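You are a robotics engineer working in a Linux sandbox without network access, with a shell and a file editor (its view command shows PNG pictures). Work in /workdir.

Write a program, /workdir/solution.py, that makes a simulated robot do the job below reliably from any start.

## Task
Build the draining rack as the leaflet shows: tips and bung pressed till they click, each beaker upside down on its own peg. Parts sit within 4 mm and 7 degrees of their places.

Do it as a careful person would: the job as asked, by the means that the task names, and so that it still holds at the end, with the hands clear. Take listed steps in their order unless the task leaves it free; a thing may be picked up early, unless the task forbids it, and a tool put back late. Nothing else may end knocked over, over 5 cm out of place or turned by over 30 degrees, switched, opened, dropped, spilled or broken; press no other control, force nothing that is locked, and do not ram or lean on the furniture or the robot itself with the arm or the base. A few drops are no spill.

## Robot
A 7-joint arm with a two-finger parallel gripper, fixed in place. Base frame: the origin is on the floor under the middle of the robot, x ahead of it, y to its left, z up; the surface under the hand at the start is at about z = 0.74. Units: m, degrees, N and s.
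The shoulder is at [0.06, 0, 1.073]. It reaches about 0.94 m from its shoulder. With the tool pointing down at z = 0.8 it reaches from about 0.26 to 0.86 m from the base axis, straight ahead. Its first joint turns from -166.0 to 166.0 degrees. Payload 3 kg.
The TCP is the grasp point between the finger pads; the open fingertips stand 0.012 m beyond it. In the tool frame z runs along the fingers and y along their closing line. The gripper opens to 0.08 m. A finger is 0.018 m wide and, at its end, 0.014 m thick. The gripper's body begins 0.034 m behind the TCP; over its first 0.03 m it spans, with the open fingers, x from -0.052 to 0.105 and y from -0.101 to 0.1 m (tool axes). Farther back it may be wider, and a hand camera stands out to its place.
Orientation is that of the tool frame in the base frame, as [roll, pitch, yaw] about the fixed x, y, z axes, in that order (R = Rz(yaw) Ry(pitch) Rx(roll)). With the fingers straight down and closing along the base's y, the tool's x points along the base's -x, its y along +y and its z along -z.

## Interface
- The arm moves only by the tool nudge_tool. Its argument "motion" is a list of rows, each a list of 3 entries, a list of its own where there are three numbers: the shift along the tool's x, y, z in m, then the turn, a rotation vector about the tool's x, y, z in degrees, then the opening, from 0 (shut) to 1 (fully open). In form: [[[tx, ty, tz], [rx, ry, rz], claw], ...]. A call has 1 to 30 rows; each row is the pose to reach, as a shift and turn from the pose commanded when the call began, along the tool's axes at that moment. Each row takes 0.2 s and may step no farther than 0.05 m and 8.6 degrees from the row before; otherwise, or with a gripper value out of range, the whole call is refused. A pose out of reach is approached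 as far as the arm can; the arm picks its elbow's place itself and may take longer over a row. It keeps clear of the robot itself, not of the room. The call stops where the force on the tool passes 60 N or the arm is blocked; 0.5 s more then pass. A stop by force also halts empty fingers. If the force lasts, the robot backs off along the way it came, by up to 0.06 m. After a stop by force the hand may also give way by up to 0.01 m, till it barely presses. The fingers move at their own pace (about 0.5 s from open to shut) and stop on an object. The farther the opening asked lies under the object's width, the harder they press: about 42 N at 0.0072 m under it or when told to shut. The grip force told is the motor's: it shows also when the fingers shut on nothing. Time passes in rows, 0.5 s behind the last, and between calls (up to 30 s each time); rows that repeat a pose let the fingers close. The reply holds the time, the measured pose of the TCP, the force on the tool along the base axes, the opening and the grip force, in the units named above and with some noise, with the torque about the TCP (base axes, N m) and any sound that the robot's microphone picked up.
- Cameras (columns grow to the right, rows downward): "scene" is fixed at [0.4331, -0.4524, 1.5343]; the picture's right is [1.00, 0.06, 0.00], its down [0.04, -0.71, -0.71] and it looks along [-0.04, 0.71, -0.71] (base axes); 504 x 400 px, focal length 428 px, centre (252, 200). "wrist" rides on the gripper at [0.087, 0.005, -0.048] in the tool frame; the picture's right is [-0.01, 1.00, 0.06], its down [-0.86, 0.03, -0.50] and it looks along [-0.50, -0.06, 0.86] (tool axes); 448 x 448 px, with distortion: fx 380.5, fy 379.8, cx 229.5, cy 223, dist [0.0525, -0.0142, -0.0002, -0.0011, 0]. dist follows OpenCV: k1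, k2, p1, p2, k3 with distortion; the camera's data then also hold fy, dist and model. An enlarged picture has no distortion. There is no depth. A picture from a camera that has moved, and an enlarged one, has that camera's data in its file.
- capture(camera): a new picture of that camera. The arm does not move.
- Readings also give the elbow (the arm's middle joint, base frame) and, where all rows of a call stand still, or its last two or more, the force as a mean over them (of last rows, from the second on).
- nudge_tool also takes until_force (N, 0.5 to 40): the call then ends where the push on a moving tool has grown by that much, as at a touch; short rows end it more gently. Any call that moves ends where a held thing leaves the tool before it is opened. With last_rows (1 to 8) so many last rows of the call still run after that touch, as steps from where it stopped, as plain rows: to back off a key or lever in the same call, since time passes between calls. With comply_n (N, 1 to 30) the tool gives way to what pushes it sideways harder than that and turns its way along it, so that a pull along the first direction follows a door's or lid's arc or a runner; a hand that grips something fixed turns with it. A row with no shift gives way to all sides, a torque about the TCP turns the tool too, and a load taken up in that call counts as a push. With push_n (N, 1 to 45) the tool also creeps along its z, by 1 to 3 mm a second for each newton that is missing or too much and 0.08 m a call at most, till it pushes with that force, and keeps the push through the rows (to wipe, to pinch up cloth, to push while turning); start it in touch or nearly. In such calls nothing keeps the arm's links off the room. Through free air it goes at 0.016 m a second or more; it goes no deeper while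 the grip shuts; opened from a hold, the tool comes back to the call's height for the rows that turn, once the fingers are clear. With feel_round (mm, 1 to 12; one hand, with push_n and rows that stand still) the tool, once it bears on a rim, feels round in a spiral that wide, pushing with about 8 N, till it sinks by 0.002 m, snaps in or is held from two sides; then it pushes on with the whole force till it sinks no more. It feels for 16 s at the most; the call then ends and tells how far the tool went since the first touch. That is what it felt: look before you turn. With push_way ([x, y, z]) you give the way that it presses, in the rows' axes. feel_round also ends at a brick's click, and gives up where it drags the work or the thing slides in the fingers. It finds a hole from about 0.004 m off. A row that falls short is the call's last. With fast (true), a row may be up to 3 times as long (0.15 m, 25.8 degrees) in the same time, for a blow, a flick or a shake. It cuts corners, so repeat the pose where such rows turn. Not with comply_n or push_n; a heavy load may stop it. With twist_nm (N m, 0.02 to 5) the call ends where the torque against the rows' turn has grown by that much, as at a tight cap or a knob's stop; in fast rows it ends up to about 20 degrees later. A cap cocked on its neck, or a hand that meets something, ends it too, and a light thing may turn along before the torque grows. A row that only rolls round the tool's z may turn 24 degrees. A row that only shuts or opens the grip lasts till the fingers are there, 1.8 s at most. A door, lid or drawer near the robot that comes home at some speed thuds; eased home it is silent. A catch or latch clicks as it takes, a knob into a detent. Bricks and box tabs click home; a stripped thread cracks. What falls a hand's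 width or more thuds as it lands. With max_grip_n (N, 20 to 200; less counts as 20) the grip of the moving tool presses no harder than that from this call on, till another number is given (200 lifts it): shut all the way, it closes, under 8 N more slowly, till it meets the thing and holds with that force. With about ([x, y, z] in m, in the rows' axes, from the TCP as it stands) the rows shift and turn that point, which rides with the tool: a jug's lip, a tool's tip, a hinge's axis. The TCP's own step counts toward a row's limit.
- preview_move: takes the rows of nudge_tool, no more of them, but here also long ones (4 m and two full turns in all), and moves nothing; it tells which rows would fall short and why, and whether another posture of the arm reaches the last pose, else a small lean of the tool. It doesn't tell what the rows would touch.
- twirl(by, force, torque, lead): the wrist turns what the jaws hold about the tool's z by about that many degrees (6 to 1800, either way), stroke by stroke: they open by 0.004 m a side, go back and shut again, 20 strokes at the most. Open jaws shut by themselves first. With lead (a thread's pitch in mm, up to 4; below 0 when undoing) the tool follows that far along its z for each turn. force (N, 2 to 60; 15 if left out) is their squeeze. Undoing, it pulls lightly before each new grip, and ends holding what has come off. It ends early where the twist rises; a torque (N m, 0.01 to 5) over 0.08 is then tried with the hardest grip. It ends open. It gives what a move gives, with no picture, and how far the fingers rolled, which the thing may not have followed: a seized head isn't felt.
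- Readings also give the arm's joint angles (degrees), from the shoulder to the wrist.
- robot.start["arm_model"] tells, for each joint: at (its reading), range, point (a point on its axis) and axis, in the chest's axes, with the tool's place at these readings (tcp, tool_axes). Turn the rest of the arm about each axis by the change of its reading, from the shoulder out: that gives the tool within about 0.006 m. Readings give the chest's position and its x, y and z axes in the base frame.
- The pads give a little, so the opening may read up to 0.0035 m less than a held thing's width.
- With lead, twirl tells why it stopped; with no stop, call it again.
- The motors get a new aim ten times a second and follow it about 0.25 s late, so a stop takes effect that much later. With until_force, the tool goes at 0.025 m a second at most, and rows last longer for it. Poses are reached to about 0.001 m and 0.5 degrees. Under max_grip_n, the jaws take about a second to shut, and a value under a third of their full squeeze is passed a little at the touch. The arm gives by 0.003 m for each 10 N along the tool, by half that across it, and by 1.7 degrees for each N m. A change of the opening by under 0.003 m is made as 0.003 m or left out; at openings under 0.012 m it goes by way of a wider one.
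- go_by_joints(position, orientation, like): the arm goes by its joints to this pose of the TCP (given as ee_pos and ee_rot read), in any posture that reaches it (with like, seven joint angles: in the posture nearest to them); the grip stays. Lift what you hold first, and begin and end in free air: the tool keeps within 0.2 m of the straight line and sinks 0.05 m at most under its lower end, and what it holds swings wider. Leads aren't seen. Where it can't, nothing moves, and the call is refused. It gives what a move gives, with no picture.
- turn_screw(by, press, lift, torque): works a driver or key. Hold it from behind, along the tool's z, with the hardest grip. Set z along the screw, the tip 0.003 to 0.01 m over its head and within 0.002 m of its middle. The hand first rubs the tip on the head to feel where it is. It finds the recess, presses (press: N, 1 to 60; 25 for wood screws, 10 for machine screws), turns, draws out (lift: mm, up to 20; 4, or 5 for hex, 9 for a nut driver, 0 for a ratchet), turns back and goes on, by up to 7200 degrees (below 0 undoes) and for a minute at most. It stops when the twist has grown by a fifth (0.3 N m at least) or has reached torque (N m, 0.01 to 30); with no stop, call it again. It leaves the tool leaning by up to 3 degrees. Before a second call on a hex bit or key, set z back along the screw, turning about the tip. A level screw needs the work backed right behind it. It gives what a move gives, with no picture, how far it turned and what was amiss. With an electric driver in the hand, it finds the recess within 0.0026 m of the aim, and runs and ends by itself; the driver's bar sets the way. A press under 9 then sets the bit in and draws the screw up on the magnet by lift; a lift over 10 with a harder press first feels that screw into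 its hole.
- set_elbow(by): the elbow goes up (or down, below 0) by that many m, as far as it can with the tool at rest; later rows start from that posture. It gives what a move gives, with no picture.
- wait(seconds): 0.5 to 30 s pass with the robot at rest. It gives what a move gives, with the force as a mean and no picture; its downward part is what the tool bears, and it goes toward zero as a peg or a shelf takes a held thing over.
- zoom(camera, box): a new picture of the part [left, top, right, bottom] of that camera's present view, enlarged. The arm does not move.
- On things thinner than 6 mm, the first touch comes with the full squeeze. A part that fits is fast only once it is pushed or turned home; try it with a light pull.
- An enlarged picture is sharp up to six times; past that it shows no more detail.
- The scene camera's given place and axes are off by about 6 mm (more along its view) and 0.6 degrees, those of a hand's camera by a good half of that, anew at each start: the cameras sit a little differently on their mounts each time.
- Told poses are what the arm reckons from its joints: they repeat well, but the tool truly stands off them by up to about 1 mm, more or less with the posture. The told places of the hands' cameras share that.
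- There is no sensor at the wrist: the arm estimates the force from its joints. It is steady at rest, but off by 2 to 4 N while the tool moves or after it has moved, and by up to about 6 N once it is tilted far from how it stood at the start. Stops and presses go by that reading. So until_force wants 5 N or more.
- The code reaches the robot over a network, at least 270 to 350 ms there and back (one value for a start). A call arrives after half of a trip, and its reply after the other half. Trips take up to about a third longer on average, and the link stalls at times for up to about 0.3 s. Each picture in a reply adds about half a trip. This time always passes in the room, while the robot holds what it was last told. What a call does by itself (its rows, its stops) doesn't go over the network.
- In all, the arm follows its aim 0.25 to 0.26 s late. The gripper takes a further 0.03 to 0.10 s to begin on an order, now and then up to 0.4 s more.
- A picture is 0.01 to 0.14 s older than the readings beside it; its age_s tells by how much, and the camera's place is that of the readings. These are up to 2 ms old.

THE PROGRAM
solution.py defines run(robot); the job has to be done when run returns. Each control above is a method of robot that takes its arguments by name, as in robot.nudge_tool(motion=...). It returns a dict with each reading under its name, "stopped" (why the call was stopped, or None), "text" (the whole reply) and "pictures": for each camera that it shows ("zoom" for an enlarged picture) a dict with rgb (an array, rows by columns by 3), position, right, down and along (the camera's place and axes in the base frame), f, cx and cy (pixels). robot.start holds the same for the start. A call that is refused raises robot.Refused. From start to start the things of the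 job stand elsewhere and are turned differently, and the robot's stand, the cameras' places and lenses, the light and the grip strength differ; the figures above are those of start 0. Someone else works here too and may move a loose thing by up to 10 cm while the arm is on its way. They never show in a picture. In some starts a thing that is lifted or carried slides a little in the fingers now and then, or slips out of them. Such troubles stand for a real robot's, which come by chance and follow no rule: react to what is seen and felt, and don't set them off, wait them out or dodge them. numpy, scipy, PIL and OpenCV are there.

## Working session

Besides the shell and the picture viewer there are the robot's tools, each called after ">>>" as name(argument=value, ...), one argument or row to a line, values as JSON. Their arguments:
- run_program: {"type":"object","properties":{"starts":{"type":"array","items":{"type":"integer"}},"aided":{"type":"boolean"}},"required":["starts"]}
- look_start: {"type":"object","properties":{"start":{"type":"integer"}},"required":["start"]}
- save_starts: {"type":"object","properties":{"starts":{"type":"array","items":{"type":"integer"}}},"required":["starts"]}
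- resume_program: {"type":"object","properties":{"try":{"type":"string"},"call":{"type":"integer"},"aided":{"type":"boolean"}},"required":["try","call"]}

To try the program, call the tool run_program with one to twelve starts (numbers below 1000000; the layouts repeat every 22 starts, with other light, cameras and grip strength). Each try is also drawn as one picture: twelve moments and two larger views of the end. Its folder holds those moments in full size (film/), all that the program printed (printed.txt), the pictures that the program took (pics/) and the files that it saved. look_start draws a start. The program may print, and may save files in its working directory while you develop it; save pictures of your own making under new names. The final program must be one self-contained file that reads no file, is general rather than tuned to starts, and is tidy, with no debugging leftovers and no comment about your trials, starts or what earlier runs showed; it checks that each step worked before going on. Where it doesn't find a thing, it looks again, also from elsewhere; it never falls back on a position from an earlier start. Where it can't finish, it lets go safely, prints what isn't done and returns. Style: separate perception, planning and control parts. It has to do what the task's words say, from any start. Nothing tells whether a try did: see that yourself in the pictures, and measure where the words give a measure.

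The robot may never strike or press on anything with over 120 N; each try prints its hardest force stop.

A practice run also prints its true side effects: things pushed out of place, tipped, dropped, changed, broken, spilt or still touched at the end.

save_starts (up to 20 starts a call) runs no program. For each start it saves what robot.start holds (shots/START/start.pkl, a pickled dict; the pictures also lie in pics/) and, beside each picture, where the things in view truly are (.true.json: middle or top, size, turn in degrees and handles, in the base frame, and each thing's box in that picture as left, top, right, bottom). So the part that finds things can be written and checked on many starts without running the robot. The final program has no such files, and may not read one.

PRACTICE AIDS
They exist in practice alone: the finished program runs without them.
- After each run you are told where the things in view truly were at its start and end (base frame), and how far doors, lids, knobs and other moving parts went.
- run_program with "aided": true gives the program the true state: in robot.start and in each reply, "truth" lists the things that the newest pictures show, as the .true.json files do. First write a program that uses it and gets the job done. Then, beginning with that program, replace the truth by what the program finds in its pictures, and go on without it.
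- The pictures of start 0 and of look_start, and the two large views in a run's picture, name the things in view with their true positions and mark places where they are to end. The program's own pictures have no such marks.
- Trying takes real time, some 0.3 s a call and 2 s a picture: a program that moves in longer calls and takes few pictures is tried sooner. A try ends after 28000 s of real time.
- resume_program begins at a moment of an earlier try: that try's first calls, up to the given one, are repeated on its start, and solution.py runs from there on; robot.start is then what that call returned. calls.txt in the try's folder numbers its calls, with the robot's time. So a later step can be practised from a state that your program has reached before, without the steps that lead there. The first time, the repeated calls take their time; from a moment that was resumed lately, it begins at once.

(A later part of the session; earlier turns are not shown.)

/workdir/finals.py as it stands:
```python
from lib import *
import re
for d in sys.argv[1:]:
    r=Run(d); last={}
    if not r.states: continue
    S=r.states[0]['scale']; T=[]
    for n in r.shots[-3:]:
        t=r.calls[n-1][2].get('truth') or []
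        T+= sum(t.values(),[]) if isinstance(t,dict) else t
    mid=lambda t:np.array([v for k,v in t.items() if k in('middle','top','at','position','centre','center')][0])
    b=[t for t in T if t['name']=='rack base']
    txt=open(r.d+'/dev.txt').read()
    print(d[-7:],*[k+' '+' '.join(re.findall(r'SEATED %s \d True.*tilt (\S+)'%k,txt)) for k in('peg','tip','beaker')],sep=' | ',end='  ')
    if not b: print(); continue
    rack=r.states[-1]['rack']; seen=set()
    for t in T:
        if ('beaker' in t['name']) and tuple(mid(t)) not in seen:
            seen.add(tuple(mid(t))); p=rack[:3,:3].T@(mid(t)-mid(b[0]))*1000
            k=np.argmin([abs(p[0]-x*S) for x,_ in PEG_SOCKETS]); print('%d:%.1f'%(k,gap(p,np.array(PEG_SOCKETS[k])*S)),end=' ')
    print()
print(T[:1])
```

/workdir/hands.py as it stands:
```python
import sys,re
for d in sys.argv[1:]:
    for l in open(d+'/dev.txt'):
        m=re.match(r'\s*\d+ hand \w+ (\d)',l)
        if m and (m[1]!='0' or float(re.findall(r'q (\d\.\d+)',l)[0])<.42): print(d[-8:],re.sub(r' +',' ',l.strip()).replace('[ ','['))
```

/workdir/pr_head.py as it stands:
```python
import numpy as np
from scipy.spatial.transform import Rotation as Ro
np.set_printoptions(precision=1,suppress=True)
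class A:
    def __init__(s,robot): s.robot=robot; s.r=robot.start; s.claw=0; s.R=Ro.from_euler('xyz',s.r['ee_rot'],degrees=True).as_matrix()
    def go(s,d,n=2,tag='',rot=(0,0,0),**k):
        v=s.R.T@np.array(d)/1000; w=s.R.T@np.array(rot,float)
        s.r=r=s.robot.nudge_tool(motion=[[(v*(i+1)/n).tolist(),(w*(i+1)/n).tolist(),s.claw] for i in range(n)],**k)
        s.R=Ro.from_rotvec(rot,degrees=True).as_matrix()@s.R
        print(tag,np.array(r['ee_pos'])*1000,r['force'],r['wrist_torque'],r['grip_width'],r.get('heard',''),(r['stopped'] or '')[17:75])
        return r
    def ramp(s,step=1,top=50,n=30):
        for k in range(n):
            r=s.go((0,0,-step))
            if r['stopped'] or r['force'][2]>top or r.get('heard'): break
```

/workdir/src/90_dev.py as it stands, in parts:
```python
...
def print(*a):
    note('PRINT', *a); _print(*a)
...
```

>>> resume_program(
  try="020_start49",
  call=105,
)

```text
start 49: the program ran to its end; ended at 290 s after 23 calls; force stops 0; side effects: rack bung is still touched; picture: runs/021_start49/film.png
truly, at the start (base frame, m): rack base middle [0.548, 0.336, 0.751], turned -51.0 degrees; plate hoop middle [0.635, 0.134, 0.785], turned -57.0 degrees; plate hoop middle [0.662, 0.092, 0.785], turned -57.0 degrees; plate hoop middle [0.689, 0.05, 0.785], turned -57.0 degrees; cup peg middle [0.695, 0.155, 0.788], turned 123.0 degrees; red beaker middle [0.381, 0.644, 0.773], turned -7.0 degrees; cup peg middle [0.734, 0.136, 0.788], turned 45.0 degrees; blue beaker middle [0.443, 0.79, 0.769], turned -42.0 degrees; cup peg middle [0.777, 0.069, 0.789], turned -57.0 degrees; yellow beaker middle [0.228, 0.501, 0.769], turned 116.0 degrees; cup peg middle [0.793, 0.035, 0.788], turned -13.0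 degrees; green beaker middle [0.365, 0.496, 0.773], turned -147.0 degrees; chopstick pot middle [0.482, 0.578, 0.779], turned -89.0 degrees; pot insert middle [0.728, -0.001, 0.79], turned -61.0 degrees; sponge dish middle [0.567, 0.056, 0.751], turned 14.0 degrees; dish grate middle [0.652, -0.048, 0.757], turned -31.0 degrees
truly, at the end (base frame, m): rack base middle [0.548, 0.336, 0.751], turned -51.0 degrees; plate hoop middle [0.635, 0.134, 0.785], turned -57.0 degrees; plate hoop middle [0.662, 0.092, 0.785], turned -57.0 degrees; plate hoop middle [0.689, 0.05, 0.785], turned -57.0 degrees; cup peg middle [0.695, 0.155, 0.788], turned 123.0 degrees; red beaker middle [0.381, 0.644, 0.773], turned -7.0 degrees; cup peg middle [0.734, 0.136, 0.788], turned 45.0 degrees; blue beaker middle [0.443, 0.79, 0.769], turned -42.0 degrees; cup peg middle [0.777, 0.069, 0.789], turned -57.0 degrees; yellow beaker middle [0.228, 0.501, 0.769], turned 116.0 degrees; cup peg middle [0.793, 0.035, 0.788], turned -13.0 degrees; green beaker middle [0.358, 0.325, 0.769], turned -152.0 degrees; chopstick pot middle [0.482, 0.578, 0.779], turned -89.0 degrees; pot insert middle [0.728, -0.001, 0.79], turned -61.0 degrees; sponge dish middle [0.563, 0.248, 0.763], turned -51.0 degrees; dish grate middle [0.652, -0.048, 0.757], turned -31.0 degrees
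[604.2 197.8 793.6]
down2 [604.3 198.1 786.2] [0.8, 1.1, 0.2] [-0.07, -0.04, 0.08] 0.0198  
rest [604.1 198.2 786.3] [0.9, 1.1, 0.2] [-0.06, -0.03, 0.08] 0.0198  
up [604.1 198.4 793.3] [1.5, -0.7, 1.1] [0.17, 0.07, -0.04] 0.0198  
rest [604.3 198.4 793.3] [1.5, -0.7, 1.0] [0.17, 0.07, -0.05] 0.0198  
down4 [604.8 198.1 785.4] [1.5, 0.8, 0.2] [0.05, 0.02, 0.02] 0.0198  
rest [604.7 198.2 785.6] [1.5, 0.8, 0.1] [0.05, 0.02, 0.02] 0.0198  
up [604.2 198.4 793.5] [-0.4, 0.3, -0.3] [0.0, -0.14, -0.06] 0.0198  
rest [604.4 198.4 793.6] [-0.2, 0.3, -0.3] [-0.01, -0.13, -0.06] 0.0198  
down8 [604.6 198.3 786. ] [0.8, -0.2, 0.8] [0.03, -0.08, 0.09] 0.0198  
rest [604.6 198.4 786.1] [0.9, -0.3, 0.7] [0.04, -0.08, 0.08] 0.0198  
up [604.1 198.5 794.3] [1.5, 0.0, 0.6] [0.05, 0.03, -0.04] 0.0198  
rest [604.3 198.5 794.3] [1.4, 0.0, 0.5] [0.05, 0.02, -0.04] 0.0198  
down16 [604.6 197.9 785.4] [1.3, 1.6, 0.8] [-0.05, 0.06, 0.08] 0.0198  
rest [604.7 198.  785.6] [1.3, 1.7, 0.8] [-0.06, 0.06, 0.08] 0.0198  
up [604.4 198.  794.2] [2.4, -0.3, 0.7] [0.19, 0.26, -0.01] 0.0198  
rest [604.6 198.  794.2] [2.5, -0.2, 0.7] [0.19, 0.26, 0.0] 0.0198  
down [604.9 198.  786.1] [-0.3, 1.2, 0.6] [0.03, -0.1, 0.12] 0.0198  
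touch3 [605.3 198.6 783.7] [-0.3, 0.7, 3.2] [0.05, -0.07, 0.12] 0.0198   the force on the tool changed by as much as was asked; th
up [604.1 198.6 785.1] [0.7, -0.4, 0.6] [0.22, 0.06, 0.08] 0.0198  
touch8 [605.  198.5 783.8] [0.2, -0.5, 4.2] [0.22, 0.01, 0.03] 0.0198   the force on the tool changed by as much as was asked; th
up [605.  197.5 784. ] [0.4, 0.2, 1.3] [0.16, -0.02, 0.01] 0.0198  
touch24 [605.1 198.4 783.7] [0.2, 1.4, 2.8] [-0.01, -0.06, 0.07] 0.0198  : the force on the tool changed by as much as was asked; t
up [605.1 198.3 783.7] [0.5, 2.7, 2.5] [0.02, -0.06, 0.07] 0.0198
```

```bash
cd /workdir && cat pr_head.py | sed 's/^        print(tag/        if tag: print(tag/' > solution.py; cat >> solution.py <<'E'
def run(robot):
    a=A(robot); c=np.array([604.2,198.1,786.5]); out=[]
    for dy in (-2,-1,0,1,2):
        row=[]
        for dx in (-2,-1,0,1,2):
            for k in range(3):
                p=np.array(a.r['ee_pos'])*1000; d=c+(dx,dy,0)-p
                if k==0: d[:2]=0; d[2]+=1
                a.go(d,2)
            r=a.go((0,0,-7),4,until_force=7); p=np.array(r['ee_pos'])*1000-c
            row.append('(%4.1f %4.1f: %4.1f %2.0fN)'%(p[0],p[1],p[2]+10,r['force'][2]))
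        print(*row)
E
```

```text
(no output)
```

>>> resume_program(
  try="020_start49",
  call=105,
)

```text
start 49: the program ran to its end; ended at 393 s after 100 calls; force stops 0; side effects: rack bung is still touched; picture: runs/022_start49/film.png
truly, at the start (base frame, m): rack base middle [0.548, 0.336, 0.751], turned -51.0 degrees; plate hoop middle [0.635, 0.134, 0.785], turned -57.0 degrees; plate hoop middle [0.662, 0.092, 0.785], turned -57.0 degrees; plate hoop middle [0.689, 0.05, 0.785], turned -57.0 degrees; cup peg middle [0.695, 0.155, 0.788], turned 123.0 degrees; red beaker middle [0.381, 0.644, 0.773], turned -7.0 degrees; cup peg middle [0.734, 0.136, 0.788], turned 45.0 degrees; blue beaker middle [0.443, 0.79, 0.769], turned -42.0 degrees; cup peg middle [0.777, 0.069, 0.789], turned -57.0 degrees; yellow beaker middle [0.228, 0.501, 0.769], turned 116.0 degrees; cup peg middle [0.793, 0.035, 0.788], turned -13.0 degrees; green beaker middle [0.365, 0.496, 0.773], turned -147.0 degrees; chopstick pot middle [0.482, 0.578, 0.779], turned -89.0 degrees; pot insert middle [0.728, -0.001, 0.79], turned -61.0 degrees; sponge dish middle [0.567, 0.056, 0.751], turned 14.0 degrees; dish grate middle [0.652, -0.048, 0.757], turned -31.0 degrees
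truly, at the end (base frame, m): rack base middle [0.548, 0.336, 0.751], turned -51.0 degrees; plate hoop middle [0.635, 0.134, 0.785], turned -57.0 degrees; plate hoop middle [0.662, 0.092, 0.785], turned -57.0 degrees; plate hoop middle [0.689, 0.05, 0.785], turned -57.0 degrees; cup peg middle [0.695, 0.155, 0.788], turned 123.0 degrees; red beaker middle [0.381, 0.644, 0.773], turned -7.0 degrees; cup peg middle [0.734, 0.136, 0.788], turned 45.0 degrees; blue beaker middle [0.443, 0.79, 0.769], turned -42.0 degrees; cup peg middle [0.777, 0.069, 0.789], turned -57.0 degrees; yellow beaker middle [0.228, 0.501, 0.769], turned 116.0 degrees; cup peg middle [0.793, 0.035, 0.788], turned -13.0 degrees; green beaker middle [0.358, 0.325, 0.769], turned -152.0 degrees; chopstick pot middle [0.482, 0.578, 0.779], turned -89.0 degrees; pot insert middle [0.728, -0.001, 0.79], turned -61.0 degrees; sponge dish middle [0.564, 0.248, 0.763], turned -51.0 degrees; dish grate middle [0.652, -0.048, 0.757], turned -31.0 degrees
(-1.0 -1.2:  7.5  3N) (-0.4 -2.0:  7.4  2N) ( 0.9 -2.2:  7.6  4N) ( 1.3 -1.5:  7.5  4N) ( 2.6 -1.8:  7.9  1N)
(-1.1 -0.4:  7.1  3N) (-0.6 -0.6:  7.3  4N) ( 1.1  0.1:  7.1  3N) ( 1.8 -0.7:  7.4  2N) ( 2.4 -0.7:  7.7  1N)
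(-0.9  0.6:  7.3  4N) (-0.5  0.3:  7.3  2N) (-0.0  0.2:  6.3  6N) ( 1.6  0.2:  7.3  2N) ( 2.0  0.8:  7.4  1N)
(-1.3  0.7:  7.3  2N) (-0.7  0.7:  7.1  2N) ( 0.4  1.2:  6.9  2N) ( 1.4  1.3:  7.4  2N) ( 1.9  1.0:  7.3  1N)
(-1.6  2.4:  7.6  0N) (-0.5  2.6:  7.8  1N) ( 0.7  1.8:  7.2  2N) ( 1.7  2.6:  7.8  2N) ( 1.8  1.7:  7.4  0N)
```

```bash
cd /workdir && grep -H "left the tool" runs/*/printed.txt | cut -c1-150; grep -H "slipped" runs/*/printed.txt | cut -c1-150; python3 hands.py runs/020_* | cut -c1-190; grep -h -B3 -A2 "passed\|force on the tool passed\|60 N" runs/020_start{45,50,56}/dev.txt | cut -c1-220 | head -40; python3 finals.py runs/020_*; cat t_fall.py
```

```text
runs/012_start5/printed.txt:dish 1: the arm was stopped: stopped in row 5: the held thing left the tool; the commanded pose is now the measured one
runs/012_start5/printed.txt:peg 2: the arm was stopped: stopped in row 5: the held thing left the tool; the commanded pose is now the measured one
runs/013_start5/printed.txt:tip 4: the arm was stopped: stopped in row 6: the held thing left the tool; the commanded pose is now the measured one
runs/014_start30/printed.txt:Setback at the tip: the arm was stopped: stopped in row 15: the held thing left the tool; the commanded pose is now the m
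runs/020_start45/printed.txt:Setback at the hoop: the arm was stopped: stopped in row 5: the held thing left the tool; the commanded pose is now the m
runs/020_start47/printed.txt:Setback at the bung: the arm was stopped: stopped in row 21: the held thing left the tool; the commanded pose is now the 
runs/014_start24/printed.txt:Setback at the peg: the peg has slipped out of the fingers
_start44 514 hand beaker 1 w 48.5 r 0.85 | [0.3 0.1 -0.3] [-0.1 0.3 -0. ] q 0.69 | [1.2 -0. -1.8] [-0.1 1. 0. ] q 0.87 | [1.4 -0. -2. ] [-0.1 0.9 -0. ] q 0.87
_start45 491 hand beaker 1 w 45.5 r 0.91 | [0.6 0.3 0.7] [0. 0.1 -0.1] q 0.36 | [-2.8 0.2 6.4] [0.1 -0.1 0. ] q 0.86 | [-2.9 0.2 6.6] [-0. 0.5 -0. ] q 0.86
_start49 138 hand bung 2 w 19.8 r 0.78 | [0.1 0. 0. ] [0. 0.1 -0. ] q 0.42 | [0.1 0. 0. ] [0. 0.1 -0. ] q 0.42 | [1.9 0.1 -1.1] [-0. 6.4 -0. ] q 0.65
_start50 489 hand beaker 1 w 46.8 r 0.84 | [0.4 0. -0.3] [0.1 0.2 -0. ] q 0.74 | [1.3 0.1 -1.9] [0.1 1.1 -0. ] q 0.90 | [1.4 0.1 -1.5] [0.1 1.6 -0.1] q 0.92
_start51 244 hand insert 1 w 14.1 r 0.92 | [-0.3 0.4 0.3] [-0.3 0.1 -0. ] q 0.72 | [-2.6 0.4 3.8] [-0.2 -1.4 0. ] q 0.81 | [-3.4 0.4 4.7] [-0.3 -2.9 0.1] q 0.82
_start53 410 hand beaker 1 w 49.3 r 0.65 | [1.6 -0.1 0.6] [-0. 0.7 -0.1] q 0.46 | [0.2 0. 4.3] [-0.1 0.2 -0. ] q 0.85 | [0.2 0. 4.2] [-0.2 -0.1 -0. ] q 0.85
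_start55 259 hand peg 1 w 10.9 r 0.74 | [-0.7 -0.4 -0. ] [0.1 -0.2 -0. ] q 0.42 | [-0.5 -0.3 10.5] [0. -0.2 -0. ] q 0.66 | [-0.2 -0.3 10.7] [0.1 1.6 -0. ] q 0.67
111   > nudge 9 {'until_force': 7} t266 [526.2 318.7 794.1] F [-2.  -1.1  3.2] w0.0 g26 j3 -11 stopped in row 6: TOUCH
112   > nudge 3  t268 [526.3 318.8 794.1] F [-5.3 -3.2 14.5] w0.0 g26 j3 -11
113   > nudge 3  t269 [526.1 318.8 792.8] F [-6.2 -4.  25.2] w0.0 g26 j3 -11
114   > nudge 3  t271 [526.7 318.6 789.7] F [-1.6  0.2 -0.1] w0.0 g0 j3 -10 heard: snap stopped in row 3: the force on the tool passed its limit at 61 N (the readings are from after the stop)
115   > nudge 1  t272 [526.6 318.6 789.4] F [-1.5  0.9  0. ] w0.0 g0 j3 -10
116   > nudge 5  t274 [526.4 318.8 829.1] F [-3.1  0.3 -2.4] w0.0 g0 j3 -12
--
360 touch [0.4 0.5 6.6] [ 0.  -0.4  0.2]
361   > nudge 3  t720 [511.7 268.8 861.7] F [-2.  -0.4 12.1] w18.0 g59 j3 -14
362   > nudge 3  t721 [511.5 268.6 859.5] F [-1.1 -0.6 21.1] w18.0 g59 j3 -14
363   > nudge 3  t723 [510.6 268.  855.6] F [0.9 1.3 1.4] w18.0 g59 j3 -13 heard: snap stopped in row 3: the force on the tool passed its limit at 60 N (the readings are from after the stop)
364   > nudge 1  t724 [510.6 268.  855.6] F [0.8 1.7 0.3] w18.0 g59 j3 -13
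364 pressed [ 0.1  0.2 -0.7] [-0.  -0.2  0.2] True
--
390   > nudge 3  t794 [522.1 435.6 865.4] F [-0.6  0.2 20.5] w18.4 g41 j3 10
391   > nudge 3  t795 [522.4 435.3 864.2] F [ 0.7  1.5 23.9] w18.4 g41 j3 10
392   > nudge 3  t796 [522.2 435.4 863.2] F [-0.7 -0.2 30.8] w18.4 g41 j3 10
393   > nudge 3  t798 [521.6 435.  858.6] F [0.5 0.5 2.6] w18.2 g41 j3 10 heard: snap stopped in row 3: the force on the tool passed its limit at 60 N (the readings are from after the stop)
394   > nudge 1  t799 [521.7 435.1 858.7] F [-0.1 -0.1  1.7] w18.2 g41 j3 10
394 pressed [ 0.6  0.9 -1.2] [ 0.3 -0.3  0.1] True
--
442   > nudge 3  t878 [612.  313.8 865.3] F [ 1.1  0.5 17.8] w18.4 g41 j3 -8
443   > nudge 3  t880 [613.2 313.9 863.6] F [ 0.7  1.5 26.1] w18.4 g41 j3 -8
444   > nudge 3  t881 [612.2 314.  862.4] F [ 0.4  1.7 31. ] w18.4 g41 j3 -8
445   > nudge 3  t883 [612.  314.3 858.9] F [-0.8 -0.3  3.4] w18.2 g41 j3 -7 heard: snap stopped in row 3: the force on the tool passed its limit at 60 N (the readings are from after the stop)
446   > nudge 1  t884 [612.  314.4 858.9] F [-0.7 -0.2  4.1] w18.2 g41 j3 -7
446 pressed [ 1.1  0.5 -0.8] [ 0.5 -0.4 -0. ] True
start36 | peg 0.6 0.6 0.4 0.4 | tip 0.1 1.8 0.7 1.3 | beaker 0.5 0.3 0.4 0.1  
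start44 | peg 0.2 0.4 0.3 0.5 | tip 2.7 1.0 0.3 0.6 | beaker 0.9 0.3 0.1 0.5  
start45 | peg 0.5 0.9 0.5 0.3 | tip 0.6 0.5 0.7 0.5 | beaker 0.2 0.2 0.7 0.7  
start47 | peg  | tip  | beaker   
start48 | peg 0.5 0.3 0.6 0.3 | tip 0.8 3.1 1.5 1.7 | beaker 0.7 0.5 0.2 0.2  
start49 | peg  | tip  | beaker   
start50 | peg 0.3 0.4 0.7 0.5 | tip 0.7 2.0 0.2 0.9 | beaker 0.4 0.4 0.0 0.1  
start51 | peg 0.7 0.5 0.3 0.5 | tip 0.6 0.9 0.5 0.8 | beaker 0.5 0.6 0.5 0.6  
start52 | peg 0.2 0.6 0.5 0.6 | tip 0.8 0.4 0.3 0.9 | beaker 0.3 0.4 0.5 0.5  
start53 | peg 0.6 0.3 0.7 0.5 | tip 3.0 2.7 1.4 1.7 | beaker 0.4 0.5 0.3 0.2  
start55 | peg 0.4 0.8 0.5 1.0 | tip 0.8 0.8 0.8 1.6 | beaker 0.1 0.3 0.7 0.3  
start56 | peg 0.5 0.4 0.5 0.3 | tip 0.4 0.5 0.3 1.3 | beaker 0.6 0.3 0.6 0.5  
[]
from lib import *
import lib
lib.note=lambda *a:None
r=Run(sys.argv[1]); rng=np.random.default_rng(int(sys.argv[2]))
s0=r.scene(0); s0.remember([r.view(n) for n in r.shots if n<=r.states[0]['n']][1:15])
def desc(p):
    if not p: return '   -   '
    a,b=p.part.pose@p.grip,p.end@p.grip
    sl=lambda t:np.degrees(np.arctan2(t[2,0],-t[2,2]))
    return '%4.1f(%d>%d t%d)'%(p.cost,sl(a),sl(b),angle_between(p.end[:3,2],Z))
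for name in sys.argv[3:]:
    sts=[s for s in r.states if sum(k[0]==name for k in s['fitted'])<len([k for k in PARTS if k.name==name][0].seats)]
    for fall in [k for k in PARTS if k.name==name][0].falls:
      out=[];t=time.time()
      for trial in range(4):
        sc=r.scene(sts[-1-trial%len([k for k in PARTS if k.name==name][0].seats)]['n']); kind=sc.kinds[name]; pl=Planner(r.kin,r.camera,sc)
        part=[p for p in sc.loose if p.kind is kind][0]; sc.loose.remove(part)
        sc.table,sc.bumps=s0.table,s0.bumps; sp=sc.table[gaps(sc.table,(part.middle+sc.rack.middle)/2)<.2]; sp=sp[sc.elbow_room(sp)>kind.shape.radius*.8+.008]
        rp=rest_poses(kind,fall); part.pose=shifted(rp[rng.integers(len(rp))],sp[rng.integers(len(sp))]-Z*.002); sc.loose.append(part)
        direct=min((p for n in sc.open_seats(kind) if (p:=pl.transfer(part,Seat(sc.seat(kind,n))))),key=lambda p:p.cost,default=None)
        det=pl.detour(part,None,direct.cost if direct else np.inf)
        out.append(desc(direct)+'/'+desc(det))
      print(name,fall,'%.0fs'%((time.time()-t)/4),*out,sep=' | ',flush=True)
```

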